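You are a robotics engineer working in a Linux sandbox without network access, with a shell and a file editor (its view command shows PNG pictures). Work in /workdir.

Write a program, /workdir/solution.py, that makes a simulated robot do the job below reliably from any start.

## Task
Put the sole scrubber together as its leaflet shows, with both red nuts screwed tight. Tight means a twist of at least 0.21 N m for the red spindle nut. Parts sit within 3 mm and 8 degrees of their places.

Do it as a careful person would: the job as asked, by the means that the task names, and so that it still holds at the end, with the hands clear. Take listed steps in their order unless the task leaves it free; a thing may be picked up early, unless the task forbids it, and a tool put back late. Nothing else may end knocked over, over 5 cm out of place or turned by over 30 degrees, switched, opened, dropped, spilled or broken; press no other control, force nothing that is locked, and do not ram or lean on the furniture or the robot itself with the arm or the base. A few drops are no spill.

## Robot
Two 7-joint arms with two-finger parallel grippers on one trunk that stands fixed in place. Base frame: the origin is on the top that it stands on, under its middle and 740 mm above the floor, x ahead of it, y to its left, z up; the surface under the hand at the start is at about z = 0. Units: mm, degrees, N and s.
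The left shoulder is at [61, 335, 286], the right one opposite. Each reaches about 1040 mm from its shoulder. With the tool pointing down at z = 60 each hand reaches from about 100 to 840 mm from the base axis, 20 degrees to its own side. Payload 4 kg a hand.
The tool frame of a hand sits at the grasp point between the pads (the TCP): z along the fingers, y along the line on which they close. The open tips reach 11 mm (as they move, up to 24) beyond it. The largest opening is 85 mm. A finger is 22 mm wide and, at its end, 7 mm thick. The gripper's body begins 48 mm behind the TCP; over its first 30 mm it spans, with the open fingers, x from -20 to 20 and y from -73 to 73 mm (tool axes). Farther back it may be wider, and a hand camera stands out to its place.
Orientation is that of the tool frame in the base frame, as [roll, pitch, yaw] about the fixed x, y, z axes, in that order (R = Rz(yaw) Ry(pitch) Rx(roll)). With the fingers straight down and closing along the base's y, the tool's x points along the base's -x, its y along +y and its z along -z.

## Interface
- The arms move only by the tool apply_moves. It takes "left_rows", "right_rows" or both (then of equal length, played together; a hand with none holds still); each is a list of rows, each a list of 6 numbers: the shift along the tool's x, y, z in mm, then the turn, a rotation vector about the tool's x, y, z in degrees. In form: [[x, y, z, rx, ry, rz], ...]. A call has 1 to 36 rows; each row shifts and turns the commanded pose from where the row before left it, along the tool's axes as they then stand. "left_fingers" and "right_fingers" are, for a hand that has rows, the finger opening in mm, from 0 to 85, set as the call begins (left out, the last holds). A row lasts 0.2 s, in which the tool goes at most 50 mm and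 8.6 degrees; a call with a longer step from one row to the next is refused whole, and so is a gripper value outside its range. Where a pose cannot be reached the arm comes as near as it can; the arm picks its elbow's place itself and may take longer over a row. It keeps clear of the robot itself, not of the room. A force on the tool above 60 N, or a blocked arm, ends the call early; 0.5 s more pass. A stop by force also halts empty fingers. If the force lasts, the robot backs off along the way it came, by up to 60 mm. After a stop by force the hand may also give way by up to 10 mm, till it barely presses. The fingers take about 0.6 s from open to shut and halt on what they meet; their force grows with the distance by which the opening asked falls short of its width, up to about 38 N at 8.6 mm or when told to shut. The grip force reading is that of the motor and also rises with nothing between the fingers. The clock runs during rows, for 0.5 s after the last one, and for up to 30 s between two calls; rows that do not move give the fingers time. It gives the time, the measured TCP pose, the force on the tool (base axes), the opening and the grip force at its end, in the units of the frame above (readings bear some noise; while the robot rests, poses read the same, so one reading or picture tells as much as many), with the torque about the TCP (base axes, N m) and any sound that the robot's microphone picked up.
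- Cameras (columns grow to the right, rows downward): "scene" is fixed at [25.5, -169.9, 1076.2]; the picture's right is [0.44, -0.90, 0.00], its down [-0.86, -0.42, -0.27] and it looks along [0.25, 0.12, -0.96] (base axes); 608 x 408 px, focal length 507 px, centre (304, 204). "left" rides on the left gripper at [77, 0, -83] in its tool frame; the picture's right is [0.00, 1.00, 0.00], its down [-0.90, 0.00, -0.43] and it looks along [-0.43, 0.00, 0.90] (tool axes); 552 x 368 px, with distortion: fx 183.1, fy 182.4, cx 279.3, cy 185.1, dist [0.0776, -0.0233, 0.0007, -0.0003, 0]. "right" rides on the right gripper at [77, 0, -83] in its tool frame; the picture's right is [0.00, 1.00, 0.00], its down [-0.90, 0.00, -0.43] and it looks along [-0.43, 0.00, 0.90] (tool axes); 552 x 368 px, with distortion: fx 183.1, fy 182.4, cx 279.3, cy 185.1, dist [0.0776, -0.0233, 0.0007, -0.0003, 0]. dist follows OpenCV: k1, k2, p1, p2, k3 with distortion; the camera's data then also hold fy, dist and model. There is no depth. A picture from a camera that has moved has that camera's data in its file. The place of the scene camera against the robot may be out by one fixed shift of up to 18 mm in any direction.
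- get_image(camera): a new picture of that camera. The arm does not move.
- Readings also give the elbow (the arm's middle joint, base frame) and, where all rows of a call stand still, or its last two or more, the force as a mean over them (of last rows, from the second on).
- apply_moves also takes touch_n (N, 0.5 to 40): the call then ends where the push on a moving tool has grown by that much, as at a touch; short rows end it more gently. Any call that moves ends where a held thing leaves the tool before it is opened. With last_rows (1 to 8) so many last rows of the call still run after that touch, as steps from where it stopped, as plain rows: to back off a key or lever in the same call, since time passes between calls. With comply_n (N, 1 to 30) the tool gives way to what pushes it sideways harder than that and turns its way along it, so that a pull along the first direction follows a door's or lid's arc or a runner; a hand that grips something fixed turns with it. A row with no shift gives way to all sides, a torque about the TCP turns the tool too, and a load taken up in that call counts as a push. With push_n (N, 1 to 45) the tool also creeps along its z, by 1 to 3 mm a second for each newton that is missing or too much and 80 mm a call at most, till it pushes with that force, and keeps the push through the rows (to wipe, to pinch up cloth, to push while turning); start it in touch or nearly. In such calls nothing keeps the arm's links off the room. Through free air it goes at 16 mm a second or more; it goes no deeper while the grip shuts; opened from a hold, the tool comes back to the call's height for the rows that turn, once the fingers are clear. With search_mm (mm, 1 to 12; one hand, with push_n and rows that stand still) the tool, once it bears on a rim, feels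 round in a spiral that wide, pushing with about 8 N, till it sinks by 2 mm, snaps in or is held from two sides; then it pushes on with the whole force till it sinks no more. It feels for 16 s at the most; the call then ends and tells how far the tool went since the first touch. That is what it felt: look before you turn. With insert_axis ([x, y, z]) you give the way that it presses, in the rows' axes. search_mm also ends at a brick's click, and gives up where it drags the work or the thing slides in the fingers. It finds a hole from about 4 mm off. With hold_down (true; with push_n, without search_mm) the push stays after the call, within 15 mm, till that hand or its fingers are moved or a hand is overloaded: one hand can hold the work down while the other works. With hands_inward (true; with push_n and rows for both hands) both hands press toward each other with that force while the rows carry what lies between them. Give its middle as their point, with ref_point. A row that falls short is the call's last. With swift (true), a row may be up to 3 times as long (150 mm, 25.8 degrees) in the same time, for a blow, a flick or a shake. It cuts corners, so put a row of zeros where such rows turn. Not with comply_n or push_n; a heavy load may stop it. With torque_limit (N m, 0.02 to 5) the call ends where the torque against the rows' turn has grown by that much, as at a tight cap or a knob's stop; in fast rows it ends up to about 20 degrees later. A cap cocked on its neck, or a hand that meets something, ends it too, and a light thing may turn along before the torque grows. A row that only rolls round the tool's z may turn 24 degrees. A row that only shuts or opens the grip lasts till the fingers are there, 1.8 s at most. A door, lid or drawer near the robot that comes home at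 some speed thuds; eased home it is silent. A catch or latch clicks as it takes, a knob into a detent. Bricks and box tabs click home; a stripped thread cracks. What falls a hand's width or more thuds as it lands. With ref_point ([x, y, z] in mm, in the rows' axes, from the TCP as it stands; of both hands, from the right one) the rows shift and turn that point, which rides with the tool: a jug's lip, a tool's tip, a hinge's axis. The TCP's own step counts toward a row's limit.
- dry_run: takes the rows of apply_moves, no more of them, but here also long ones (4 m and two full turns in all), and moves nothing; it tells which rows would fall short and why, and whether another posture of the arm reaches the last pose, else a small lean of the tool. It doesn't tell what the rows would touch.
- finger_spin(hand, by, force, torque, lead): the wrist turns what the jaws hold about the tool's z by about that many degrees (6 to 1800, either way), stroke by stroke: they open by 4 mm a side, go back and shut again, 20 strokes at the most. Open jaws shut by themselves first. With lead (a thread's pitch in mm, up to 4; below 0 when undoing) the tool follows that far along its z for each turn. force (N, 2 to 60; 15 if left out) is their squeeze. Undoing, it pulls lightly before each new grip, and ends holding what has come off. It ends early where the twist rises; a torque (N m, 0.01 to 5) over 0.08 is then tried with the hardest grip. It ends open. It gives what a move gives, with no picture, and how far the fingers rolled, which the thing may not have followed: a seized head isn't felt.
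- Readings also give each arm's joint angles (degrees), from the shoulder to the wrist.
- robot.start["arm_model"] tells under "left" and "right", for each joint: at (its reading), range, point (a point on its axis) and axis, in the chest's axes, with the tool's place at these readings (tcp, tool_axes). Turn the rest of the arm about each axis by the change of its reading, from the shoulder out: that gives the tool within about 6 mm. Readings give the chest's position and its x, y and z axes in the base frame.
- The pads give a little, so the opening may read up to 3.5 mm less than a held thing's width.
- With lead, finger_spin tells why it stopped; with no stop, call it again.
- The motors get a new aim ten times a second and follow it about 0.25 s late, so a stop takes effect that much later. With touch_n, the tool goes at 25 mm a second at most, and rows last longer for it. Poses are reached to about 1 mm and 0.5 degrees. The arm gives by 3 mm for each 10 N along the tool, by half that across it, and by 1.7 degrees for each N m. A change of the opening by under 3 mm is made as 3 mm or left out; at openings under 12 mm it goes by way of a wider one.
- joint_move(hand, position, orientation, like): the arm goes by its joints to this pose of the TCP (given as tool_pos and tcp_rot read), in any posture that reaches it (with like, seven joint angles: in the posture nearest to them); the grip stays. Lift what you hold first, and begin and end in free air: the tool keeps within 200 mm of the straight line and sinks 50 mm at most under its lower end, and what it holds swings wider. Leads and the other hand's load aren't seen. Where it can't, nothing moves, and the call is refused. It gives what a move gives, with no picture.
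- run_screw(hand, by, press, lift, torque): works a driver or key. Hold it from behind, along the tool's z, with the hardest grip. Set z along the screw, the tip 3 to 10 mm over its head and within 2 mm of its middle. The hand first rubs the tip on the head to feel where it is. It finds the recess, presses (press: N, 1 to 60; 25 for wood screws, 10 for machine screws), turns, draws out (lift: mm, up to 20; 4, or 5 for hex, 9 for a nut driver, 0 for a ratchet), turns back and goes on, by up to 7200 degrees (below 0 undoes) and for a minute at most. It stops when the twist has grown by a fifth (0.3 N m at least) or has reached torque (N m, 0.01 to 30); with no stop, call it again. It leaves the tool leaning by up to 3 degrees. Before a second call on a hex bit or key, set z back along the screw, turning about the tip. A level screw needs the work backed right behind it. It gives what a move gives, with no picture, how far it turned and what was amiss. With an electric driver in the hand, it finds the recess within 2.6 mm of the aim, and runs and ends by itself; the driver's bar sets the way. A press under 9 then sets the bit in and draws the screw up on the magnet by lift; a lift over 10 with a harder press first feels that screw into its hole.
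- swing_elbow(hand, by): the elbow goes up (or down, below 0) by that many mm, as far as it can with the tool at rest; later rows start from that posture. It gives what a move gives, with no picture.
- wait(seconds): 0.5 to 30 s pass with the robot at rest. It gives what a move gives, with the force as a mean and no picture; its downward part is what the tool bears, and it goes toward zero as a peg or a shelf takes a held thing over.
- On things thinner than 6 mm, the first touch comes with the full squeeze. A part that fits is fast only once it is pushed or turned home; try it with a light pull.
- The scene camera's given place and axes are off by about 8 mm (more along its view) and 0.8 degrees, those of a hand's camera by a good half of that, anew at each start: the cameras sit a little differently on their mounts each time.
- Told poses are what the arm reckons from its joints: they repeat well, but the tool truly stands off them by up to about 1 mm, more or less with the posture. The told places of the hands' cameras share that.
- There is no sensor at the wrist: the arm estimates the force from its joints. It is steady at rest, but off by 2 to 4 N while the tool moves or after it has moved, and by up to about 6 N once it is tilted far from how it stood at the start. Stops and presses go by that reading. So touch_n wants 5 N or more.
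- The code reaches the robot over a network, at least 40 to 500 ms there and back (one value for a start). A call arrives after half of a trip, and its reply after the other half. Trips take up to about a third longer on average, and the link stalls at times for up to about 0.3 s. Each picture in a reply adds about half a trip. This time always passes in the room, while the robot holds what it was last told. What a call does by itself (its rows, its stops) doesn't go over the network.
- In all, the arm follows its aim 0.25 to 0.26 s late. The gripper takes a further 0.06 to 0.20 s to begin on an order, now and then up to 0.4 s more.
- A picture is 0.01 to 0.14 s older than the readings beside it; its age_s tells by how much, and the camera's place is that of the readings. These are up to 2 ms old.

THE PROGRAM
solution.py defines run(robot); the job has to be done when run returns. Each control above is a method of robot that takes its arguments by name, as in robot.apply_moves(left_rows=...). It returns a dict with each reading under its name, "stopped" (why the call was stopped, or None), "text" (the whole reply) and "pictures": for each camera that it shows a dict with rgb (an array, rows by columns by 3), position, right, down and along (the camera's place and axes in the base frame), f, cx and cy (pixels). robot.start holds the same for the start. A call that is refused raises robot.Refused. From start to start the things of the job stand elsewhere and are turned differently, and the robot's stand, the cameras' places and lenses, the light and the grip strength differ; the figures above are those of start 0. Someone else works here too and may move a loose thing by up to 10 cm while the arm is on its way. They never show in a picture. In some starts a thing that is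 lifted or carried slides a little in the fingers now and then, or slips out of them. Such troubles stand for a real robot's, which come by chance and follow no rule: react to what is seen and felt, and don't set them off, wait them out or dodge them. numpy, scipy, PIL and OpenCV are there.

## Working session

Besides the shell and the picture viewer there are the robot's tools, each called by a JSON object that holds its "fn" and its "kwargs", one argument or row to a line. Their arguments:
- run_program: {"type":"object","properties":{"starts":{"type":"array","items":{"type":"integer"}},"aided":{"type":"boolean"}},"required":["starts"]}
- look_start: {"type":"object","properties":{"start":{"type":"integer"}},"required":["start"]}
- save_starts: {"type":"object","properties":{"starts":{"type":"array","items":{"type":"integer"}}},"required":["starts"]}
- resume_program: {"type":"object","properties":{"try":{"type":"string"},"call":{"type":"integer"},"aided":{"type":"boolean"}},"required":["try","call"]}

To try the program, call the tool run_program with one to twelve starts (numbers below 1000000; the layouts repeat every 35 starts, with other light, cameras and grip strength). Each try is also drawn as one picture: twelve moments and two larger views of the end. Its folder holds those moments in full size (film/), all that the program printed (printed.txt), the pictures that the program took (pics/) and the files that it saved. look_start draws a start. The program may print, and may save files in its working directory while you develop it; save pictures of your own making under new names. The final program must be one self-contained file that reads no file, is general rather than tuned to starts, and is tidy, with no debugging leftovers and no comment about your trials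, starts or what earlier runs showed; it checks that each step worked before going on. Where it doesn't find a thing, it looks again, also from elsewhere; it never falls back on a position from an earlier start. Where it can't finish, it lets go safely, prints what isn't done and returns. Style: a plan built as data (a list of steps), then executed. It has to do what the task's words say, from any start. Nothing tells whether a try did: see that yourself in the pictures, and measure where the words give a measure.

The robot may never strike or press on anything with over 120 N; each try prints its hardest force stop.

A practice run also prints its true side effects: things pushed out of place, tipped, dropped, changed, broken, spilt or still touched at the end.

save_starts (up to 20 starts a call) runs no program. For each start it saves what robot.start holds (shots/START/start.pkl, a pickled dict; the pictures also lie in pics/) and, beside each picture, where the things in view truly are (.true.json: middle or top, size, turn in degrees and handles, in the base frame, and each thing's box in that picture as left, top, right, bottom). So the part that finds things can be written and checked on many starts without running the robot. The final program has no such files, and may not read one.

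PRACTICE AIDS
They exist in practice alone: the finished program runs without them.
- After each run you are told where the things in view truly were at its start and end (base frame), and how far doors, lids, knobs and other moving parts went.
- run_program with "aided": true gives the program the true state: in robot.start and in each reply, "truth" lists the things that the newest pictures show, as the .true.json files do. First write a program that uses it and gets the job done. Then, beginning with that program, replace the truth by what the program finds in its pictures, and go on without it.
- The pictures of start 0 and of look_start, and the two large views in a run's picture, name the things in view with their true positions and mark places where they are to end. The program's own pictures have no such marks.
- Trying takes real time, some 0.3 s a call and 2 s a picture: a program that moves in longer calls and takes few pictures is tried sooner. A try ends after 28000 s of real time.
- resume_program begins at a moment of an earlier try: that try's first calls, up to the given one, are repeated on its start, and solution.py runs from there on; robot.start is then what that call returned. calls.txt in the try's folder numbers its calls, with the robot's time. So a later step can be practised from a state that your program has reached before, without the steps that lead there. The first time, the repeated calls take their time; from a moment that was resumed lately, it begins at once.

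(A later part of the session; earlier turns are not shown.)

```bash
cd /workdir && cat src/a_head.py src/b_camera.py
```

```text
"""Put the sole scrubber together as its leaflet shows.

The hand cameras survey the bench, are calibrated on the housing, and yield the parts and a
height map of all that stands in the way.  PLAN is then executed step by step: for each step a
part, an arm and a grasp are chosen that keep clear of the map, and the result is checked.
Lengths are in mm and angles in degrees; the bench top is at z = 0.
"""
from contextlib import suppress
from dataclasses import dataclass, field
from functools import cache, cached_property
from itertools import product

import cv2
import numpy as np
from scipy import ndimage
from scipy.optimize import least_squares
from scipy.spatial.transform import Rotation

# ---------------------------------------------------------------- the kit and its leaflet

PLAN = [  # (action, part, side of the housing: -1 right, 0 middle, +1 left)
    ("mount", "flange", -1), ("mount", "flange", 1), ("mount", "brush", 0),
    ("mount", "black ring", -1), ("mount", "black ring", 1),
    ("mount", "blue ring", -1), ("mount", "blue ring", 1),
    ("mount", "white ring", -1), ("mount", "white ring", 1),
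    ("mount", "flange", -1), ("mount", "flange", 1),
    ("mount", "guard", -1), ("mount", "guard", 1),
    ("mount", "nut", -1), ("tighten", "nut", -1),
    ("mount", "nut", 1), ("tighten", "nut", 1),
]


@dataclass(frozen=True)
class Kind:
    slabs: tuple  # from its foot up: half sizes along its own x and y, and the height of each slab's top
    period: float  # the turn after which it fits again; 0 if it fits at any turn
    width: float  # between the pads, which close along its y
    floor: float  # height of the fingertips over its foot when it is held
    falls: tuple = ()  # the other ways in which it can lie, as turns about its own axes

    @property
    def rests(self):
        """Its orientations on the bench, but for a turn about the upright."""
        turns = {(axis, sign * angle % 360) for axis, angle in self.falls for sign in (1, -1)}
        return [np.eye(3)] + [turn(*fall) for fall in sorted(turns)]

    @cached_property
    def half(self):
        return max(self.slabs)[:2]

    @property
    def height(self):
        return self.slabs[-1][2]

    @property
    def round(self):
        return self.half[0] == self.half[1]

    @property
    def middle(self):
        return np.array([0, 0, self.height / 2])

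    @cached_property
    def hull(self):
        """Points whose convex hull is the part's."""
        points, bottom = [], 0.0
        for half_x, half_y, top in self.slabs:
            for z in (bottom, top):
                points += list(circle(half_x, z, 24)[0]) if self.round else product((-half_x, half_x), (-half_y, half_y), [z])
            bottom = top
        return np.array(points)

    @cached_property
    def edges(self):
        """Points spread over the edges of that hull."""
        return self.hull[::2] if self.round else np.array([(a + b) / 2 for a, b in product(self.hull, self.hull)])

    def bottom(self, pose):
        """The height of the lowest point of a part in this pose."""
        return pose(self.hull)[:, 2].min()

    def quarter_turns(self, axes):
        """How many quarter turns between the pads stand a part with these axes upright."""
        up = abs(axes[2, 2]) if self.period == 90 else axes[2, 2]
        return 0 if up > 0.7 else 1 if abs(axes[2, 0]) > 0.7 else 2

    def face(self, pose, eye):
        """The height of the face that a part in this pose turns to an eye."""
        return self.height * (pose.inverse()(eye)[2] > self.height / 2)

    def plainly(self, pose):
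        """The same pose of a round part told with its y level and, if both its faces are alike, its z upward."""
        if not self.round or pose.upright:
            return pose
        x, y, z = pose.R[:, 2] * (-1 if self.period == 90 and pose.R[2, 2] < 0 else 1)
        axes = turn("z", np.degrees(np.arctan2(y, x))) @ turn("y", np.degrees(np.arctan2(np.hypot(x, y), z)))
        return Pose(pose(self.middle) - axes @ self.middle, axes)


ROUND_FALLS = (("y", 90), ("y", 180))
RING = Kind(((27.5, 27.5, 18.0),), 90.0, 55.0, 3.0, ROUND_FALLS)
KINDS = {"flange": Kind(((20.0, 20.0, 9.0),), 90.0, 40.0, 2.0, ROUND_FALLS),
         "black ring": RING, "blue ring": RING, "white ring": RING,
         "nut": Kind(((10.0, 10.0, 4.0), (15.0, 15.0, 14.0)), 0.0, 29.0, 4.0, ROUND_FALLS),
         "guard": Kind(((45.0, 9.0, 15.0), (45.0, 2.5, 62.0)), 180.0, 4.0, 40.0, (("x", 98), ("y", 90))),
         "brush": Kind(((45.0, 25.0, 12.0), (42.5, 22.5, 32.0)), 180.0, 45.0, 15.0, (("x", 90), ("y", 90), ("y", 180)))}
CELL, LEVEL_STEP = 2.0, 6.0  # of the bench maps
BOARD_Z = 300.0  # how high a leaning board is taken to be

# The housing, in its own frame: x across, y along, origin on the bench under its middle.
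DECK_Z, FRAME_Z, COLLAR_Z, SHOULDER_Z, PIN_Z = 50.0, 57.0, 56.0, 122.0, 143.5
THREAD_Z = 135.0  # of a nut's foot as it takes the thread
SPINDLE_Y, SLOT_Y, COLLAR_R, FRAME_WALL = 80.0, 135.0, 16.0, 4.0
FRAMES = [(0.0, 45.7, 25.7), (-SLOT_Y, 45.7, 9.7), (SLOT_Y, 45.7, 9.7)]  # y, inner half sizes
HOUSING_HALF = (72.0, 152.0)
HUB_R, HOLE_HALF = 14.3, 6.5
THREAD_PITCH = 1.25

UP = np.array([0.0, 0.0, 1.0])
HANDS = ("right", "left")
SIDE = {"right": -1, "left": 1}


# ---------------------------------------------------------------- small geometry

def turn(axis, angle):
    """Rotation matrix about one of the axes 'x', 'y', 'z'."""
    c, s = np.cos(np.radians(angle)), np.sin(np.radians(angle))
    return np.array({"x": [[1, 0, 0], [0, c, -s], [0, s, c]],
                     "y": [[c, 0, s], [0, 1, 0], [-s, 0, c]],
                     "z": [[c, -s, 0], [s, c, 0], [0, 0, 1]]}[axis], float)


def pointing_down(yaw, lean=0.0):
    """Tool axes with the camera looking toward yaw; lean tips the hand about its closing line."""
    return turn("z", yaw) @ np.diag([-1.0, 1.0, -1.0]) @ turn("y", lean)


def wrap(angle, period=360.0):
    return (angle + period / 2) % period - period / 2


def unit(vectors):
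    return vectors / np.maximum(np.linalg.norm(vectors, axis=-1, keepdims=True), 1e-9)


@dataclass
class Pose:
    p: np.ndarray
    R: np.ndarray

    @staticmethod
    def flat(x, y, z=0.0, yaw=0.0):
        return Pose(np.array([x, y, z], float), turn("z", yaw))

    @property
    def yaw(self):
        return np.degrees(np.arctan2(self.R[1, 0], self.R[0, 0]))

    @property
    def upright(self):
        """Whether a part in this pose stands level on its foot."""
        return bool(self.R[2, 2] > 0.9999)

    def __call__(self, points):
        return np.asarray(points) @ self.R.T + self.p

    def __mul__(self, other):
        return Pose(self(other.p), self.R @ other.R)

    def inverse(self):
        return Pose(-self.R.T @ self.p, self.R.T)

    def shifted(self, by):
        return Pose(self.p + by, self.R)

    def step_to(self, other):
        """The shift and the turn (rotation vector), in this pose's own axes, that lead to the other."""
        return np.r_[self.R.T @ (other.p - self.p), Rotation.from_matrix(self.R.T @ other.R).as_rotvec(degrees=True)]

    def nudged(self, step):
        """This pose after a shift and a turn (rotation vector) in its own axes."""
        return self * Pose(np.asarray(step[:3], float), Rotation.from_rotvec(step[3:], degrees=True).as_matrix())


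def circle(radius, z, count=32):
    """Points of a level circle and their outward normals."""
    angles = np.linspace(0, 2 * np.pi, count, endpoint=False)
    normals = np.c_[np.cos(angles), np.sin(angles), np.zeros(count)]
    return normals * radius + UP * z, normals


def rectangle(half_x, half_y, z, corner, spacing):
    """Points on the sides of a level rectangle, short of its corners, and their outward normals."""
    points, normals = [], []
    for normal in np.array([[1.0, 0, 0], [-1, 0, 0], [0, 1, 0], [0, -1, 0]]):
        along = np.cross(UP, normal)
        out, half = abs(normal @ [half_x, half_y, 0]), abs(along @ [half_x, half_y, 0]) - corner
        for offset in np.linspace(-half, half, max(2, int(2 * half / spacing) + 1)):
            points.append(normal * out + along * offset + UP * z)
            normals.append(normal)
    return np.array(points), np.array(normals)


# ---------------------------------------------------------------- pictures

FINGER_OUTLINE = [(0, 335), (70, 268), (130, 245), (178, 202), (236, 202), (236, 285), (324, 285),
                  (324, 202), (382, 202), (430, 245), (490, 268), (552, 325), (552, 368), (0, 368)]


class Eye:
    """A hand camera: its lens, its white balance and its mount on the tool."""

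    def __init__(self, picture, tool):
        self.focal = np.array([picture["f"], picture["fy"]])
        self.centre = np.array([picture["cx"], picture["cy"]])
        self.dist = np.array(picture["dist"])
        axes = np.c_[picture["right"], picture["down"], picture["along"]]
        self.mount = tool.inverse() * Pose(np.array(picture["position"], float), axes)
        self.free = np.zeros(picture["rgb"].shape[:2], np.uint8)  # pixels not hidden by open fingers
        self.free[3:-3, 3:-3] = 1
        cv2.fillPoly(self.free, [np.array(FINGER_OUTLINE)], 0)
        self.white = np.ones(3, np.float32)

    def balance(self, views):
        """Take the bench, which fills most of these views, as neutral grey of brightness 1."""
        self.white = np.median(np.concatenate([v.rgb[self.free > 0][::7] for v in views]), 0).astype(np.float32)

    def pixels(self, points):
        """Pixels of points given in the camera's axes, and whether the lens takes them in."""
        depth = np.maximum(points[..., 2], 1e-3)
        x, y = np.clip(points[..., 0] / depth, -3, 3), np.clip(points[..., 1] / depth, -3, 3)
        k1, k2, p1, p2, k3 = self.dist.tolist()
        r2 = x * x + y * y
        gain = 1 + r2 * (k1 + r2 * (k2 + r2 * k3))
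        bent = np.stack([x * gain + 2 * p1 * x * y + p2 * (r2 + 2 * x * x),
                         y * gain + 2 * p2 * x * y + p1 * (r2 + 2 * y * y)], -1)
        return bent * self.focal + self.centre, (points[..., 2] > 1) & (r2 < 3.0)


class View:
    """One picture and the tool pose it was taken from."""

    def __init__(self, eye, rgb, tool):
        self.eye, self.rgb, self.tool = eye, rgb, tool

    @property
    def camera(self):
        return self.tool * self.eye.mount

    def project(self, points, camera=None):
        camera = camera or self.camera
        return self.eye.pixels((points - camera.p) @ camera.R)[0]

    def locate(self, points):
        """Pixels of the points (far outside the picture where the lens misses them)."""
        camera = self.camera
        pixels, seen = self.eye.pixels((points - camera.p) @ camera.R)
        return np.where(seen[..., None], pixels, -99).astype(np.float32)

    def sample(self, image, points):
        """Values of the image at a 2-D array of points, and where open fingers don't hide them."""
        pixels = self.locate(points)
        return (cv2.remap(image, pixels, None, cv2.INTER_LINEAR),
                cv2.remap(self.eye.free, pixels, None, cv2.INTER_NEAREST) > 0)

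    def shows(self, points):
        return self.sample(self.eye.free, points[None])[1][0]

    def colours(self):
        return self.rgb.astype(np.float32) / self.eye.white

    def channel(self, name):
        return tint(self.colours(), name)


def tint(colours, name):
    """How much white-balanced colours show the named quality."""
    red, green, blue = np.moveaxis(colours, -1, 0)
    level = colours.max(-1) + 0.12
    return {"light": lambda: (red + green + blue) / 3,
            "warm": lambda: red - blue,
            "green": lambda: (green - red) / level,
            "red": lambda: (red - green - np.abs(green - blue)) / level,
            "orange": lambda: np.minimum(red - blue, 2.5 * (green - blue)) / level,
            "yellow": lambda: (np.minimum(red, green) - blue) / level,
            "blue": lambda: (blue - red) / level}[name]()


def level_grid(xs, ys, z):
    return np.stack(np.broadcast_arrays(xs[:, None], ys[None, :], z), -1)


def match_oblong(image, cell, half_x, half_y):
    """For each cell of a map, how well an oblong there is filled and set off from its rim, and its best turn."""
    reach = int((np.hypot(half_x, half_y) + 15) / cell)
    offsets, yaws, scores = np.arange(-reach, reach + 1) * cell, np.arange(0, 180, 3), []
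    for yaw in yaws:
        beyond = np.abs(level_grid(offsets, offsets, 0.0) @ turn("z", yaw))[..., :2] - [half_x, half_y]
        core, rim = beyond.max(-1) < 0, (beyond.max(-1) >= 0) & (beyond.max(-1) < 12)
        ends, sides = rim & (beyond[..., 0] >= 0), rim & (beyond[..., 1] >= 0)
        scores.append(cv2.filter2D(image, -1, core / core.sum() - 0.25 * (ends / ends.sum() + sides / sides.sum())))
    return np.max(scores, 0), yaws[np.argmax(scores, 0)]


def find_edges(view, image, points, normals, reach, sign):
    """Search the image across the model's edges for the steepest rise (sign 1), fall (-1) or either (0).

    Returns the pixels found, the search directions and the steepness.
    """
    start = view.project(points)
    along = view.project(points + 0.1 * np.cross(UP, normals)) - start
    across = unit(along[:, ::-1] * [1, -1])
    across *= np.sign(((view.project(points + 0.1 * normals) - start) * across).sum(1))[:, None]
    return search_across(image, start, across, reach, sign)


def search_across(image, start, across, reach, sign):
    steps = np.arange(-reach - 0.75, reach + 0.76, 0.25)
    track = (start[:, None] + steps[None, :, None] * across[:, None]).astype(np.float32)
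    profile = cv2.remap(image, track, None, cv2.INTER_CUBIC)
    slope = profile[:, 4:] - profile[:, :-4]
    slope = np.where(np.reshape(sign, (-1, 1)) == 0, np.abs(slope), slope * np.reshape(sign, (-1, 1)))
    best, rows = slope[:, 1:-1].argmax(1) + 1, np.arange(len(start))
    before, peak, after = slope[rows, best - 1], slope[rows, best], slope[rows, best + 1]
    fine = np.clip(0.5 * (before - after) / np.minimum(before - 2 * peak + after, -1e-6), -1, 1)
    return start + (steps[best + 2] + 0.25 * fine)[:, None] * across, across, peak


# ---------------------------------------------------------------- the housing, and calibration on it

def spot_housing(views):
    """Rough pose of the housing: the green oblong of its size that the views agree on."""
    xs, ys = np.arange(100, 800, 2 * CELL), np.arange(-600, 600, 2 * CELL)
    votes, count = 0, 0
    for view in views:
        green, seen = view.sample(view.channel("green"), level_grid(xs, ys, DECK_Z))
        votes, count = votes + (seen & (green > 0.13)), count + seen
    green = ndimage.grey_closing(votes / np.maximum(count, 2), 5) ** 3
    scores, yaws = match_oblong(green.astype(np.float32), 2 * CELL, *HOUSING_HALF)
    row, column = np.unravel_index(scores.argmax(), scores.shape)
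    return Pose.flat(xs[row], ys[column], 0, wrap(yaws[row, column], 180)) if scores.max() > 0.3 else None


def match_frames(view, housing):
    """Pixels of the deck's four outer frame corners, by matching a drawing of the black frames."""
    cell = 1.5
    xs, ys = np.arange(-105, 105.1, cell), np.arange(-195, 195.1, cell)
    x, y = np.meshgrid(xs[28:-28], ys[28:-28], indexing="ij")
    black = np.hypot(x, np.abs(y) - SPINDLE_Y) < COLLAR_R
    for middle, half_x, half_y in FRAMES:
        outside = np.maximum(np.abs(x) - half_x, np.abs(y - middle) - half_y)
        black |= (outside > -0.5) & (outside < FRAME_WALL + 0.5)
    drawing = cv2.GaussianBlur(black.astype(np.float32), (0, 0), 1.0)
    drawing -= cv2.GaussianBlur(drawing, (0, 0), 5.0)
    shade = -np.log(view.colours()[..., 1] + 0.1)
    best = (-1.0, None)
    for scale, yaw in product(np.arange(0.94, 1.061, 0.015), np.arange(-6, 6.1, 1.5)):
        guess = housing * Pose.flat(0, 0, (DECK_Z + FRAME_Z) / 2, yaw)
        top, seen = view.sample(shade, guess(level_grid(xs * scale, ys * scale, 0.0)))
        seen = seen.astype(np.float32)
        top = seen * (top - cv2.GaussianBlur(top * seen, (0, 0), 5.0) / (cv2.GaussianBlur(seen, (0, 0), 5.0) + 1e-3))
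        _, score, _, (column, row) = cv2.minMaxLoc(cv2.matchTemplate(top, drawing, cv2.TM_CCORR_NORMED))
        if score > best[0]:
            best = (score, guess, scale, np.array([row - 28, column - 28, 0]) * cell)
    _, guess, scale, shift = best
    corners = np.array([[sx * 46.0, sy * 110.0, 0.0] for sx, sy in product((-1, 1), (-1, 1))])
    return corners + UP * (DECK_Z + FRAME_Z) / 2, view.project(guess((corners + shift) * scale))


def frame_edges(view, housing, reach):
    """Outline of the frames and collars against the green deck: model points, pixels, directions."""
    pieces = []
    for middle, half_x, half_y in FRAMES:
        for wall, outward in ((0.0, -1), (FRAME_WALL, 1)):
            points, normals = rectangle(half_x + wall, half_y + wall, 0.0, 5 + wall, 6)
            pieces.append((points + [0, middle, 0], normals * outward))
    for side in (-1, 1):
        points, normals = circle(COLLAR_R, 0.0, 16)
        pieces.append((points + [0, side * SPINDLE_Y, 0], normals))
    points, normals = map(np.concatenate, zip(*pieces))
    facing = ((housing.inverse()(view.camera.p) - points) * normals).sum(1) > 0
    points[:, 2] = np.where(facing, DECK_Z, FRAME_Z)
    pixels = view.locate(housing(points))
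    usable = view.shows(housing(points))
    for side in (-1, 1):
        spindle = view.project(housing(np.linspace([0, side * SPINDLE_Y, DECK_Z], [0, side * SPINDLE_Y, PIN_Z], 30)))
        usable &= np.linalg.norm(pixels[:, None] - spindle, axis=2).min(1) > 9
    points, normals = points[usable], normals[usable]
    found, across, steep = find_edges(view, view.colours()[..., 1].copy(), housing(points), normals @ housing.R.T, reach, 1)
    clear = steep > 0.4 * np.median(steep)
    return points[clear], found[clear], across[clear]


def calibrate(views, housing):
    """Fit the camera's mount and the housing's pose to views from all round.

    Returns the pose and the median misfit in pixels.
    """
    eye = views[0].eye

    def adjust(sights):
        def moved(step):
            return housing * Pose.flat(step[0], step[1], 0, step[2]), eye.mount.nudged(step[3:])

        def misfit(step):
            pose, mount = moved(step)
            return np.concatenate([((view.project(pose(points), view.tool * mount) - found) * across).sum(1)
                                   for view, (points, found, across) in zip(views, sights)] + [0.05 * step])

        fit = least_squares(misfit, np.zeros(9), loss="soft_l1", f_scale=0.3, max_nfev=25)
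        return (*moved(fit.x), np.median(np.abs(fit.fun)))

    matches = [match_frames(view, housing) for view in views]
    housing, eye.mount, error = adjust([(np.repeat(corners, 2, 0), np.repeat(pixels, 2, 0), np.tile(np.eye(2), (4, 1)))
                                        for corners, pixels in matches])
    for reach in (2.0, 1.5, 1.0):
        housing, eye.mount, error = adjust([frame_edges(view, housing, reach) for view in views])
    return housing, error
```

{"fn": "run_program", "kwargs": {
  "starts": [35,41,42,45,47,49,51,52,54,36,37,38],
  "aided": true
}}

```text
start 35: the program ran to its end; ended at 2696 s after 927 calls; force stops 0; side effects: none; picture: runs/037_start35/film.png
truly, at the start (base frame, mm): black brush ring middle [160.0, -18.0, 9.0], turned 155.0 degrees; blue brush ring middle [486.0, 230.0, 9.0], turned -63.0 degrees; white brush ring middle [392.0, 217.0, 9.0], turned -172.0 degrees; flange middle [310.0, 187.0, 5.0], turned 133.0 degrees; flange middle [213.0, 321.0, 5.0], turned 146.0 degrees; splash guard middle [421.0, 327.0, 31.0], turned 48.0 degrees; black brush ring middle [375.0, -239.0, 9.0], turned 120.0 degrees; blue brush ring middle [399.0, -371.0, 9.0], turned -150.0 degrees; white brush ring middle [293.0, -33.0, 9.0], turned 20.0 degrees; flange middle [265.0, -346.0, 5.0], turned 140.0 degrees; flange middle [277.0, -210.0, 5.0], turned -52.0 degrees; splash guard middle [525.0, -307.0, 31.0], turned 119.0 degrees; flat sole brush middle [175.0, 174.0, 16.0], turned 141.0 degrees; red spindle nut middle [292.0, 264.0, 7.0], turned 159.0 degrees; red spindle nut middle [263.0, -132.0, 7.0], turned 14.0 degrees; worn stud middle [412.0, 420.0, 133.0], turned -90.0 degrees
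truly, at the end (base frame, mm): black brush ring middle [428.0, 60.0, 74.0], turned 180.0 degrees; blue brush ring middle [428.0, -100.0, 92.0], turned -180.0 degrees; white brush ring middle [428.0, 60.0, 110.0], turned 180.0 degrees; splash guard middle [429.0, 115.0, 81.0], turned 90.0 degrees; black brush ring middle [428.0, -100.0, 74.0], turned 88.0 degrees; blue brush ring middle [428.0, 60.0, 92.0], turned -90.0 degrees; white brush ring middle [428.0, -101.0, 110.0], turned 0.0 degrees; flange middle [428.0, -101.0, 124.0], turned 180.0 degrees; flange middle [428.0, 60.0, 124.0], turned 90.0 degrees; splash guard middle [428.0, -155.0, 81.0], turned 90.0 degrees; flat sole brush middle [428.0, -21.0, 66.0], turned -90.0 degrees; red spindle nut middle [428.0, 60.0, 142.0], turned 129.0 degrees; red spindle nut middle [428.0, -100.0, 142.0], turned 43.0 degrees
The sole scrubber is put together and both nuts are tight.

start 41: the program ran to its end; ended at 2949 s after 1060 calls; force stops 0; side effects: none; picture: runs/037_start41/film.png
truly, at the start (base frame, mm): black brush ring middle [142.0, 200.0, 9.0], turned 9.0 degrees; blue brush ring middle [451.0, 253.0, 9.0], turned 77.0 degrees; white brush ring middle [551.0, 278.0, 9.0], turned 104.0 degrees; flange middle [194.0, 89.0, 5.0], turned -67.0 degrees; flange middle [245.0, 160.0, 5.0], turned -104.0 degrees; splash guard middle [334.0, 235.0, 31.0], turned 149.0 degrees; black brush ring middle [257.0, -247.0, 9.0], turned -36.0 degrees; blue brush ring middle [383.0, -416.0, 9.0], turned -48.0 degrees; white brush ring middle [537.0, -329.0, 9.0], turned -17.0 degrees; flange middle [287.0, -44.0, 5.0], turned 81.0 degrees; flange middle [357.0, -309.0, 5.0], turned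 57.0 degrees; splash guard middle [158.0, -187.0, 31.0], turned -136.0 degrees; flat sole brush middle [189.0, -12.0, 16.0], turned -19.0 degrees; red spindle nut middle [280.0, 45.0, 7.0], turned 165.0 degrees; red spindle nut middle [449.0, -220.0, 7.0], turned 104.0 degrees; worn stud middle [412.0, 420.0, 133.0], turned -90.0 degrees
truly, at the end (base frame, mm): black brush ring middle [428.0, -100.0, 74.0], turned 0.0 degrees; blue brush ring middle [428.0, 60.0, 92.0], turned 91.0 degrees; white brush ring middle [428.0, 60.0, 110.0], turned -179.0 degrees; flange middle [428.0, -100.0, 124.0], turned -179.0 degrees; splash guard middle [428.0, 115.0, 81.0], turned 90.0 degrees; black brush ring middle [428.0, 60.0, 74.0], turned 0.0 degrees; blue brush ring middle [428.0, -100.0, 92.0], turned 89.0 degrees; white brush ring middle [428.0, -100.0, 110.0], turned 0.0 degrees; flange middle [428.0, 60.0, 124.0], turned 3.0 degrees; splash guard middle [428.0, -155.0, 81.0], turned -90.0 degrees; flat sole brush middle [428.0, -20.0, 66.0], turned -90.0 degrees; red spindle nut middle [428.0, -100.0, 142.0], turned 135.0 degrees; red spindle nut middle [428.0, 60.0, 142.0], turned 112.0 degrees
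The sole scrubber is put together and both nuts are tight.

start 42: the program ran to its end; ended at 2410 s after 931 calls; force stops 0; side effects: none; picture: runs/037_start42/film.png
truly, at the start (base frame, mm): black brush ring middle [567.0, 179.0, 9.0], turned -83.0 degrees; blue brush ring middle [359.0, 210.0, 9.0], turned -108.0 degrees; white brush ring middle [450.0, 164.0, 9.0], turned -82.0 degrees; flange middle [464.0, 290.0, 5.0], turned 86.0 degrees; flange middle [238.0, 182.0, 5.0], turned 101.0 degrees; splash guard middle [356.0, 83.0, 31.0], turned 139.0 degrees; black brush ring middle [535.0, -418.0, 9.0], turned 43.0 degrees; blue brush ring middle [213.0, -306.0, 9.0], turned 0.0 degrees; white brush ring middle [253.0, -54.0, 9.0], turned 8.0 degrees; flange middle [188.0, -214.0, 5.0], turned 39.0 degrees; flange middle [150.0, -139.0, 5.0], turned -170.0 degrees; splash guard middle [348.0, -375.0, 31.0], turned 8.0 degrees; flat sole brush middle [212.0, 59.0, 16.0], turned 78.0 degrees; red spindle nut middle [175.0, 154.0, 7.0], turned -30.0 degrees; red spindle nut middle [276.0, -448.0, 7.0], turned -50.0 degrees; worn stud middle [360.0, 320.0, 133.0], turned -90.0 degrees
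truly, at the end (base frame, mm): black brush ring middle [428.0, -40.0, 74.0], turned 0.0 degrees; blue brush ring middle [428.0, -40.0, 92.0], turned 90.0 degrees; white brush ring middle [428.0, -41.0, 110.0], turned -90.0 degrees; flange middle [428.0, -40.0, 124.0], turned 90.0 degrees; splash guard middle [428.0, -255.0, 81.0], turned 90.0 degrees; black brush ring middle [428.0, -200.0, 74.0], turned 92.0 degrees; blue brush ring middle [428.0, -200.0, 92.0], turned 0.0 degrees; white brush ring middle [428.0, -201.0, 110.0], turned 0.0 degrees; flange middle [428.0, -201.0, 124.0], turned 180.0 degrees; splash guard middle [427.0, 15.0, 81.0], turned -90.0 degrees; flat sole brush middle [428.0, -120.0, 66.0], turned 90.0 degrees; red spindle nut middle [428.0, -200.0, 142.0], turned -60.0 degrees; red spindle nut middle [428.0, -40.0, 142.0], turned 11.0 degrees
The sole scrubber is put together and both nuts are tight.

start 45: the program ran to its end; ended at 7317 s after 2248 calls; force stops 0; side effects: none; picture: runs/037_start45/film.png
truly, at the start (base frame, mm): black brush ring middle [159.0, 289.0, 9.0], turned -149.0 degrees; blue brush ring middle [386.0, 194.0, 9.0], turned 97.0 degrees; white brush ring middle [447.0, 297.0, 9.0], turned 62.0 degrees; flange middle [274.0, 13.0, 5.0], turned -59.0 degrees; flange middle [178.0, 70.0, 5.0], turned 61.0 degrees; splash guard middle [625.0, 269.0, 31.0], turned -96.0 degrees; black brush ring middle [623.0, -275.0, 9.0], turned 53.0 degrees; blue brush ring middle [419.0, -247.0, 9.0], turned 130.0 degrees; white brush ring middle [587.0, -431.0, 9.0], turned -124.0 degrees; flange middle [300.0, -195.0, 5.0], turned -115.0 degrees; flange middle [237.0, -333.0, 5.0], turned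 158.0 degrees; splash guard middle [423.0, -369.0, 31.0], turned 7.0 degrees; flat sole brush middle [188.0, -217.0, 16.0], turned 63.0 degrees; red spindle nut middle [300.0, 138.0, 7.0], turned 169.0 degrees; red spindle nut middle [232.0, -72.0, 7.0], turned -117.0 degrees; scrubber leaflet middle [627.0, 3.0, 133.0], turned -93.0 degrees
truly, at the end (base frame, mm): black brush ring middle [428.0, 60.0, 74.0], turned 89.0 degrees; blue brush ring middle [428.0, 60.0, 92.0], turned -179.0 degrees; white brush ring middle [428.0, 60.0, 110.0], turned 179.0 degrees; splash guard middle [625.0, 269.0, 31.0], turned -96.0 degrees; black brush ring middle [428.0, -100.0, 74.0], turned -90.0 degrees; blue brush ring middle [428.0, -100.0, 92.0], turned 1.0 degrees; white brush ring middle [428.0, -100.0, 110.0], turned -179.0 degrees; flange middle [9.0, -59.0, 20.0], turned -158.0 degrees; flange middle [428.0, -101.0, 124.0], turned 180.0 degrees; splash guard middle [423.0, -369.0, 31.0], turned 7.0 degrees; flat sole brush middle [429.0, -20.0, 66.0], turned -90.0 degrees; red spindle nut middle [300.0, 138.0, 7.0], turned 169.0 degrees; red spindle nut middle [203.0, -71.0, 7.0], turned -7.0 degrees
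Stopped, as no flange was found. Not done: [('mount', 'flange', 1), ('mount', 'guard', -1), ('mount', 'guard', 1), ('mount', 'nut', -1), ('mount', 'nut', 1)]

start 47: the program ran to its end; ended at 4286 s after 1509 calls; force stops 0; side effects: none; picture: runs/037_start47/film.png
truly, at the start (base frame, mm): black brush ring middle [226.0, 199.0, 9.0], turned -111.0 degrees; blue brush ring middle [440.0, 254.0, 9.0], turned 66.0 degrees; white brush ring middle [550.0, 274.0, 9.0], turned -60.0 degrees; flange middle [198.0, 285.0, 5.0], turned -174.0 degrees; flange middle [296.0, 102.0, 5.0], turned -160.0 degrees; splash guard middle [366.0, 263.0, 31.0], turned -9.0 degrees; black brush ring middle [322.0, -376.0, 9.0], turned 72.0 degrees; blue brush ring middle [512.0, -415.0, 9.0], turned -48.0 degrees; white brush ring middle [156.0, -115.0, 9.0], turned 15.0 degrees; flange middle [285.0, -7.0, 5.0], turned -92.0 degrees; flange middle [155.0, -29.0, 5.0], turned 119.0 degrees; splash guard middle [274.0, -263.0, 31.0], turned -163.0 degrees; flat sole brush middle [406.0, -261.0, 16.0], turned -120.0 degrees; red spindle nut middle [391.0, 164.0, 7.0], turned 140.0 degrees; red spindle nut middle [546.0, -295.0, 7.0], turned -133.0 degrees; scrubber leaflet middle [623.0, -25.0, 133.0], turned -91.0 degrees
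truly, at the end (base frame, mm): black brush ring middle [428.0, -100.0, 74.0], turned -91.0 degrees; blue brush ring middle [428.0, -100.0, 92.0], turned 0.0 degrees; white brush ring middle [428.0, 59.0, 110.0], turned -180.0 degrees; flange middle [428.0, -100.0, 124.0], turned -90.0 degrees; splash guard middle [428.0, -155.0, 81.0], turned 90.0 degrees; black brush ring middle [428.0, 60.0, 74.0], turned 90.0 degrees; blue brush ring middle [428.0, 60.0, 92.0], turned -90.0 degrees; white brush ring middle [428.0, -100.0, 110.0], turned 1.0 degrees; flange middle [428.0, 59.0, 124.0], turned -90.0 degrees; flange middle [428.0, -100.0, 61.0], turned 180.0 degrees; splash guard middle [428.0, 115.0, 81.0], turned 90.0 degrees; flat sole brush middle [428.0, -20.0, 66.0], turned 90.0 degrees; red spindle nut middle [428.0, -100.0, 142.0], turned -161.0 degrees
Stopped, as the nut lies where the fingers don't get to it. Not done: [('mount', 'nut', 1)]

start 49: the program ran to its end; ended at 3812 s after 1269 calls; force stops 0; side effects: none; picture: runs/037_start49/film.png
truly, at the start (base frame, mm): black brush ring middle [274.0, -55.0, 9.0], turned 91.0 degrees; blue brush ring middle [466.0, 212.0, 9.0], turned -60.0 degrees; white brush ring middle [410.0, 298.0, 9.0], turned 170.0 degrees; flange middle [162.0, 170.0, 5.0], turned -154.0 degrees; flange middle [186.0, 265.0, 5.0], turned 133.0 degrees; splash guard middle [348.0, 174.0, 31.0], turned -153.0 degrees; black brush ring middle [391.0, -401.0, 9.0], turned -125.0 degrees; blue brush ring middle [442.0, -302.0, 9.0], turned -1.0 degrees; white brush ring middle [290.0, -141.0, 9.0], turned -83.0 degrees; flange middle [169.0, -23.0, 5.0], turned -111.0 degrees; flange middle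 [217.0, -374.0, 5.0], turned -4.0 degrees; splash guard middle [323.0, -233.0, 31.0], turned -171.0 degrees; flat sole brush middle [140.0, -149.0, 16.0], turned -153.0 degrees; red spindle nut middle [263.0, 32.0, 7.0], turned -40.0 degrees; red spindle nut middle [191.0, -240.0, 7.0], turned -54.0 degrees; scrubber leaflet middle [634.0, 1.0, 133.0], turned -90.0 degrees
truly, at the end (base frame, mm): black brush ring middle [428.0, 60.0, 74.0], turned 90.0 degrees; blue brush ring middle [428.0, -101.0, 92.0], turned -90.0 degrees; white brush ring middle [428.0, -100.0, 110.0], turned 179.0 degrees; splash guard middle [427.0, -155.0, 81.0], turned -90.0 degrees; black brush ring middle [428.0, -100.0, 74.0], turned -91.0 degrees; blue brush ring middle [428.0, 60.0, 92.0], turned 180.0 degrees; white brush ring middle [428.0, 59.0, 110.0], turned -90.0 degrees; flange middle [428.0, 60.0, 124.0], turned 0.0 degrees; flange middle [428.0, -100.0, 123.0], turned -89.0 degrees; splash guard middle [428.0, 115.0, 81.0], turned -90.0 degrees; flat sole brush middle [428.0, -21.0, 66.0], turned 90.0 degrees; red spindle nut middle [427.0, -100.0, 135.0], turned 66.0 degrees; red spindle nut middle [428.0, 60.0, 142.0], turned -44.0 degrees
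The sole scrubber is put together and both nuts are tight.

start 51: the program ran to its end; ended at 2846 s after 1011 calls; force stops 0; side effects: none; picture: runs/037_start51/film.png
truly, at the start (base frame, mm): black brush ring middle [455.0, 231.0, 9.0], turned -91.0 degrees; blue brush ring middle [280.0, 115.0, 9.0], turned -70.0 degrees; white brush ring middle [426.0, 318.0, 9.0], turned 163.0 degrees; flange middle [125.0, -88.0, 5.0], turned 167.0 degrees; flange middle [159.0, 121.0, 5.0], turned 11.0 degrees; splash guard middle [276.0, 293.0, 31.0], turned -33.0 degrees; black brush ring middle [530.0, -266.0, 9.0], turned -121.0 degrees; blue brush ring middle [470.0, -362.0, 9.0], turned -59.0 degrees; white brush ring middle [222.0, -90.0, 9.0], turned 100.0 degrees; flange middle [259.0, 17.0, 5.0], turned -166.0 degrees; flange middle [389.0, -328.0, 5.0], turned 49.0 degrees; splash guard middle [119.0, -160.0, 31.0], turned -74.0 degrees; flat sole brush middle [353.0, -230.0, 16.0], turned -132.0 degrees; red spindle nut middle [348.0, 287.0, 7.0], turned 128.0 degrees; red spindle nut middle [203.0, -191.0, 7.0], turned -23.0 degrees; scrubber leaflet middle [623.0, 8.0, 133.0], turned -93.0 degrees
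truly, at the end (base frame, mm): black brush ring middle [429.0, 110.0, 74.0], turned -90.0 degrees; blue brush ring middle [428.0, 110.0, 92.0], turned 90.0 degrees; white brush ring middle [428.0, -50.0, 110.0], turned 90.0 degrees; splash guard middle [428.0, -105.0, 81.0], turned -90.0 degrees; black brush ring middle [428.0, -50.0, 74.0], turned 179.0 degrees; blue brush ring middle [428.0, -50.0, 92.0], turned -90.0 degrees; white brush ring middle [428.0, 110.0, 110.0], turned -91.0 degrees; flange middle [428.0, 110.0, 123.0], turned 180.0 degrees; flange middle [428.0, -50.0, 124.0], turned 180.0 degrees; splash guard middle [429.0, 165.0, 81.0], turned 90.0 degrees; flat sole brush middle [428.0, 30.0, 66.0], turned -90.0 degrees; red spindle nut middle [428.0, 109.0, 135.0], turned 95.0 degrees; red spindle nut middle [428.0, -50.0, 142.0], turned 7.0 degrees
The sole scrubber is put together and both nuts are tight.

start 52: the program ran to its end; ended at 2890 s after 1050 calls; force stops 0; side effects: none; picture: runs/037_start52/film.png
truly, at the start (base frame, mm): black brush ring middle [282.0, 141.0, 9.0], turned 102.0 degrees; blue brush ring middle [410.0, 156.0, 9.0], turned 101.0 degrees; white brush ring middle [327.0, 276.0, 9.0], turned -17.0 degrees; flange middle [220.0, 245.0, 5.0], turned 146.0 degrees; flange middle [191.0, 82.0, 5.0], turned -139.0 degrees; splash guard middle [579.0, 198.0, 31.0], turned 43.0 degrees; black brush ring middle [540.0, -362.0, 9.0], turned 109.0 degrees; blue brush ring middle [376.0, -377.0, 9.0], turned 49.0 degrees; white brush ring middle [268.0, -302.0, 9.0], turned -140.0 degrees; flange middle [265.0, -455.0, 5.0], turned 131.0 degrees; flange middle [384.0, -277.0, 5.0], turned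 -143.0 degrees; splash guard middle [134.0, -237.0, 31.0], turned 119.0 degrees; flat sole brush middle [224.0, -133.0, 16.0], turned -5.0 degrees; red spindle nut middle [160.0, -45.0, 7.0], turned 99.0 degrees; scrubber leaflet middle [582.0, -70.0, 133.0], turned -90.0 degrees; worn stud middle [362.0, 370.0, 133.0], turned -90.0 degrees
truly, at the end (base frame, mm): black brush ring middle [378.0, -150.0, 74.0], turned 89.0 degrees; blue brush ring middle [378.0, -150.0, 92.0], turned 91.0 degrees; white brush ring middle [378.0, 10.0, 101.0], turned -90.0 degrees; flange middle [151.0, 89.0, 5.0], turned -41.0 degrees; splash guard middle [379.0, 65.0, 81.0], turned -90.0 degrees; white brush ring middle [378.0, -150.0, 110.0], turned -1.0 degrees; flange middle [378.0, 10.0, 115.0], turned 179.0 degrees; flange middle [378.0, -150.0, 124.0], turned 180.0 degrees; splash guard middle [379.0, -205.0, 81.0], turned 90.0 degrees; flat sole brush middle [378.0, -70.0, 66.0], turned 90.0 degrees; red spindle nut middle [378.0, -150.0, 142.0], turned 128.0 degrees; red spindle nut middle [378.0, 10.0, 142.0], turned -100.0 degrees
The sole scrubber is put together and both nuts are tight.

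start 54: the program ran to its end; ended at 2795 s after 1049 calls; force stops 1, the hardest at 60 N; side effects: splash guard is still touched; picture: runs/037_start54/film.png
truly, at the start (base frame, mm): black brush ring middle [261.0, 130.0, 9.0], turned 8.0 degrees; blue brush ring middle [471.0, 85.0, 9.0], turned 174.0 degrees; white brush ring middle [489.0, 177.0, 9.0], turned 51.0 degrees; flange middle [126.0, -54.0, 5.0], turned -6.0 degrees; flange middle [259.0, 29.0, 5.0], turned -159.0 degrees; splash guard middle [288.0, -169.0, 31.0], turned -23.0 degrees; black brush ring middle [534.0, -475.0, 9.0], turned -26.0 degrees; blue brush ring middle [437.0, -454.0, 9.0], turned -20.0 degrees; white brush ring middle [123.0, -194.0, 9.0], turned -44.0 degrees; flange middle [388.0, -337.0, 5.0], turned -75.0 degrees; flange middle [321.0, -432.0, 5.0], turned -88.0 degrees; splash guard middle [132.0, -414.0, 31.0], turned -96.0 degrees; flat sole brush middle [103.0, 131.0, 16.0], turned -13.0 degrees; red spindle nut middle [306.0, -78.0, 7.0], turned 118.0 degrees; red spindle nut middle [474.0, -372.0, 7.0], turned 131.0 degrees; scrubber leaflet middle [619.0, -150.0, 133.0], turned -90.0 degrees
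truly, at the end (base frame, mm): black brush ring middle [428.0, -200.0, 74.0], turned 1.0 degrees; blue brush ring middle [428.0, -40.0, 83.0], turned -90.0 degrees; white brush ring middle [428.0, -40.0, 101.0], turned -90.0 degrees; flange middle [428.0, -40.0, 115.0], turned 1.0 degrees; splash guard middle [226.0, -275.0, 154.0], turned 157.0 degrees; black brush ring middle [428.0, -40.0, 65.0], turned -91.0 degrees; blue brush ring middle [428.0, -200.0, 92.0], turned -1.0 degrees; white brush ring middle [428.0, -200.0, 110.0], turned -5.0 degrees; flange middle [393.0, -306.0, 5.0], turned -87.0 degrees; flange middle [428.0, -200.0, 124.0], turned -90.0 degrees; flat sole brush middle [428.0, -120.0, 66.0], turned 90.0 degrees; red spindle nut middle [306.0, -78.0, 7.0], turned 118.0 degrees; red spindle nut middle [474.0, -372.0, 7.0], turned 131.0 degrees; scrubber leaflet middle [622.0, -149.0, 133.0], turned -90.0 degrees
Stopped, as a move was refused: it found no way there; nothing moved. Not done: [('mount', 'guard', -1), ('mount', 'guard', 1), ('mount', 'nut', -1), ('mount', 'nut', 1)]

start 36: the program ran to its end; ended at 2983 s after 1014 calls; force stops 0; side effects: splash guard is still touched; picture: runs/037_start36/film.png
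truly, at the start (base frame, mm): black brush ring middle [411.0, 341.0, 9.0], turned -156.0 degrees; blue brush ring middle [520.0, 284.0, 9.0], turned -128.0 degrees; white brush ring middle [274.0, 167.0, 9.0], turned 42.0 degrees; flange middle [273.0, -83.0, 5.0], turned -71.0 degrees; flange middle [176.0, 213.0, 5.0], turned 143.0 degrees; splash guard middle [394.0, 219.0, 31.0], turned -46.0 degrees; black brush ring middle [597.0, -358.0, 9.0], turned -10.0 degrees; blue brush ring middle [357.0, -282.0, 9.0], turned -172.0 degrees; white brush ring middle [402.0, -403.0, 9.0], turned 93.0 degrees; flange middle [174.0, -130.0, 5.0], turned -111.0 degrees; flange middle [215.0, -14.0, 5.0], turned 107.0 degrees; splash guard middle [204.0, -239.0, 31.0], turned -101.0 degrees; flat sole brush middle [455.0, -278.0, 16.0], turned 152.0 degrees; red spindle nut middle [322.0, 247.0, 7.0], turned 178.0 degrees; red spindle nut middle [312.0, -358.0, 7.0], turned 71.0 degrees; scrubber leaflet middle [627.0, -25.0, 133.0], turned -89.0 degrees
truly, at the end (base frame, mm): black brush ring middle [428.0, 60.0, 74.0], turned -90.0 degrees; blue brush ring middle [428.0, -101.0, 92.0], turned -90.0 degrees; white brush ring middle [428.0, -100.0, 110.0], turned 1.0 degrees; flange middle [428.0, -100.0, 124.0], turned 0.0 degrees; flange middle [428.0, 60.0, 124.0], turned 86.0 degrees; splash guard middle [427.0, -154.0, 81.0], turned -90.0 degrees; black brush ring middle [428.0, -100.0, 74.0], turned -89.0 degrees; blue brush ring middle [428.0, 60.0, 92.0], turned 0.0 degrees; white brush ring middle [428.0, 60.0, 110.0], turned -179.0 degrees; flange middle [428.0, -100.0, 61.0], turned -90.0 degrees; flange middle [428.0, 59.0, 61.0], turned 179.0 degrees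; splash guard middle [262.0, -27.0, 156.0], turned 7.0 degrees; flat sole brush middle [428.0, -20.0, 66.0], turned 90.0 degrees; red spindle nut middle [312.0, -358.0, 7.0], turned 71.0 degrees; scrubber leaflet middle [627.0, -25.0, 133.0], turned -89.0 degrees
Stopped, as a move was refused: it found no way there; nothing moved. Not done: [('mount', 'guard', 1), ('mount', 'nut', -1), ('mount', 'nut', 1)]

start 37: the program ran to its end; ended at 4507 s after 1668 calls; force stops 0; side effects: none; picture: runs/037_start37/film.png
truly, at the start (base frame, mm): black brush ring middle [117.0, 142.0, 9.0], turned 104.0 degrees; blue brush ring middle [326.0, 242.0, 9.0], turned -3.0 degrees; white brush ring middle [434.0, 320.0, 9.0], turned 105.0 degrees; flange middle [216.0, 59.0, 5.0], turned -108.0 degrees; flange middle [92.0, 47.0, 5.0], turned 37.0 degrees; splash guard middle [289.0, 368.0, 31.0], turned -2.0 degrees; black brush ring middle [413.0, -267.0, 9.0], turned 55.0 degrees; blue brush ring middle [356.0, -163.0, 9.0], turned 13.0 degrees; white brush ring middle [222.0, -188.0, 9.0], turned 164.0 degrees; flange middle [435.0, -166.0, 5.0], turned 92.0 degrees; flange middle [256.0, -325.0, 5.0], turned -77.0 degrees; splash guard middle [141.0, -61.0, 31.0], turned 140.0 degrees; flat sole brush middle [247.0, -96.0, 16.0], turned 77.0 degrees; red spindle nut middle [188.0, 144.0, 7.0], turned 41.0 degrees; red spindle nut middle [562.0, -257.0, 7.0], turned -156.0 degrees; scrubber leaflet middle [570.0, 28.0, 133.0], turned -91.0 degrees
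truly, at the end (base frame, mm): black brush ring middle [378.0, 110.0, 74.0], turned 0.0 degrees; blue brush ring middle [378.0, -50.0, 92.0], turned -5.0 degrees; white brush ring middle [378.0, 110.0, 110.0], turned 0.0 degrees; splash guard middle [378.0, 166.0, 81.0], turned 90.0 degrees; black brush ring middle [378.0, -50.0, 74.0], turned 90.0 degrees; blue brush ring middle [378.0, 110.0, 92.0], turned 0.0 degrees; white brush ring middle [378.0, -50.0, 110.0], turned -179.0 degrees; flange middle [378.0, -50.0, 124.0], turned 0.0 degrees; flange middle [378.0, 110.0, 124.0], turned -90.0 degrees; splash guard middle [379.0, -105.0, 81.0], turned -90.0 degrees; flat sole brush middle [379.0, 31.0, 66.0], turned -90.0 degrees; red spindle nut middle [378.0, -50.0, 142.0], turned 11.0 degrees; red spindle nut middle [378.0, 110.0, 142.0], turned 93.0 degrees
The sole scrubber is put together and both nuts are tight.

start 38: the program ran to its end; ended at 6904 s after 1997 calls; force stops 0; side effects: none; picture: runs/037_start38/film.png
truly, at the start (base frame, mm): black brush ring middle [193.0, 122.0, 9.0], turned -175.0 degrees; blue brush ring middle [472.0, 205.0, 9.0], turned -176.0 degrees; white brush ring middle [475.0, 307.0, 9.0], turned 134.0 degrees; flange middle [272.0, -4.0, 5.0], turned -62.0 degrees; flange middle [383.0, 267.0, 5.0], turned -169.0 degrees; splash guard middle [271.0, 289.0, 31.0], turned 160.0 degrees; black brush ring middle [193.0, -370.0, 9.0], turned -159.0 degrees; blue brush ring middle [420.0, -365.0, 9.0], turned 15.0 degrees; white brush ring middle [244.0, -119.0, 9.0], turned 113.0 degrees; flange middle [174.0, -282.0, 5.0], turned 68.0 degrees; flange middle [485.0, -230.0, 5.0], turned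 86.0 degrees; splash guard middle [269.0, -224.0, 31.0], turned 80.0 degrees; flat sole brush middle [177.0, 12.0, 16.0], turned 25.0 degrees; red spindle nut middle [310.0, 143.0, 7.0], turned 49.0 degrees; red spindle nut middle [395.0, -291.0, 7.0], turned -98.0 degrees; scrubber leaflet middle [623.0, -36.0, 133.0], turned -90.0 degrees
truly, at the end (base frame, mm): black brush ring middle [428.0, -100.0, 74.0], turned -91.0 degrees; blue brush ring middle [484.0, -119.0, 77.0], turned 113.0 degrees; white brush ring middle [475.0, 307.0, 9.0], turned 134.0 degrees; flange middle [383.0, 267.0, 5.0], turned -169.0 degrees; splash guard middle [271.0, 289.0, 31.0], turned 160.0 degrees; black brush ring middle [428.0, 60.0, 74.0], turned 1.0 degrees; blue brush ring middle [428.0, -100.0, 92.0], turned 90.0 degrees; white brush ring middle [244.0, -119.0, 9.0], turned 113.0 degrees; flange middle [174.0, -282.0, 5.0], turned 68.0 degrees; splash guard middle [269.0, -224.0, 31.0], turned 80.0 degrees; flat sole brush middle [429.0, -21.0, 66.0], turned 90.0 degrees; red spindle nut middle [310.0, 143.0, 7.0], turned 49.0 degrees; red spindle nut middle [395.0, -291.0, 7.0], turned -98.0 degrees
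Stopped, as no blue ring was found. Not done: [('mount', 'blue ring', 1), ('mount', 'white ring', -1), ('mount', 'white ring', 1), ('mount', 'flange', -1), ('mount', 'flange', 1), ('mount', 'guard', -1), ('mount', 'guard', 1), ('mount', 'nut', -1), ('mount', 'nut', 1)]
```

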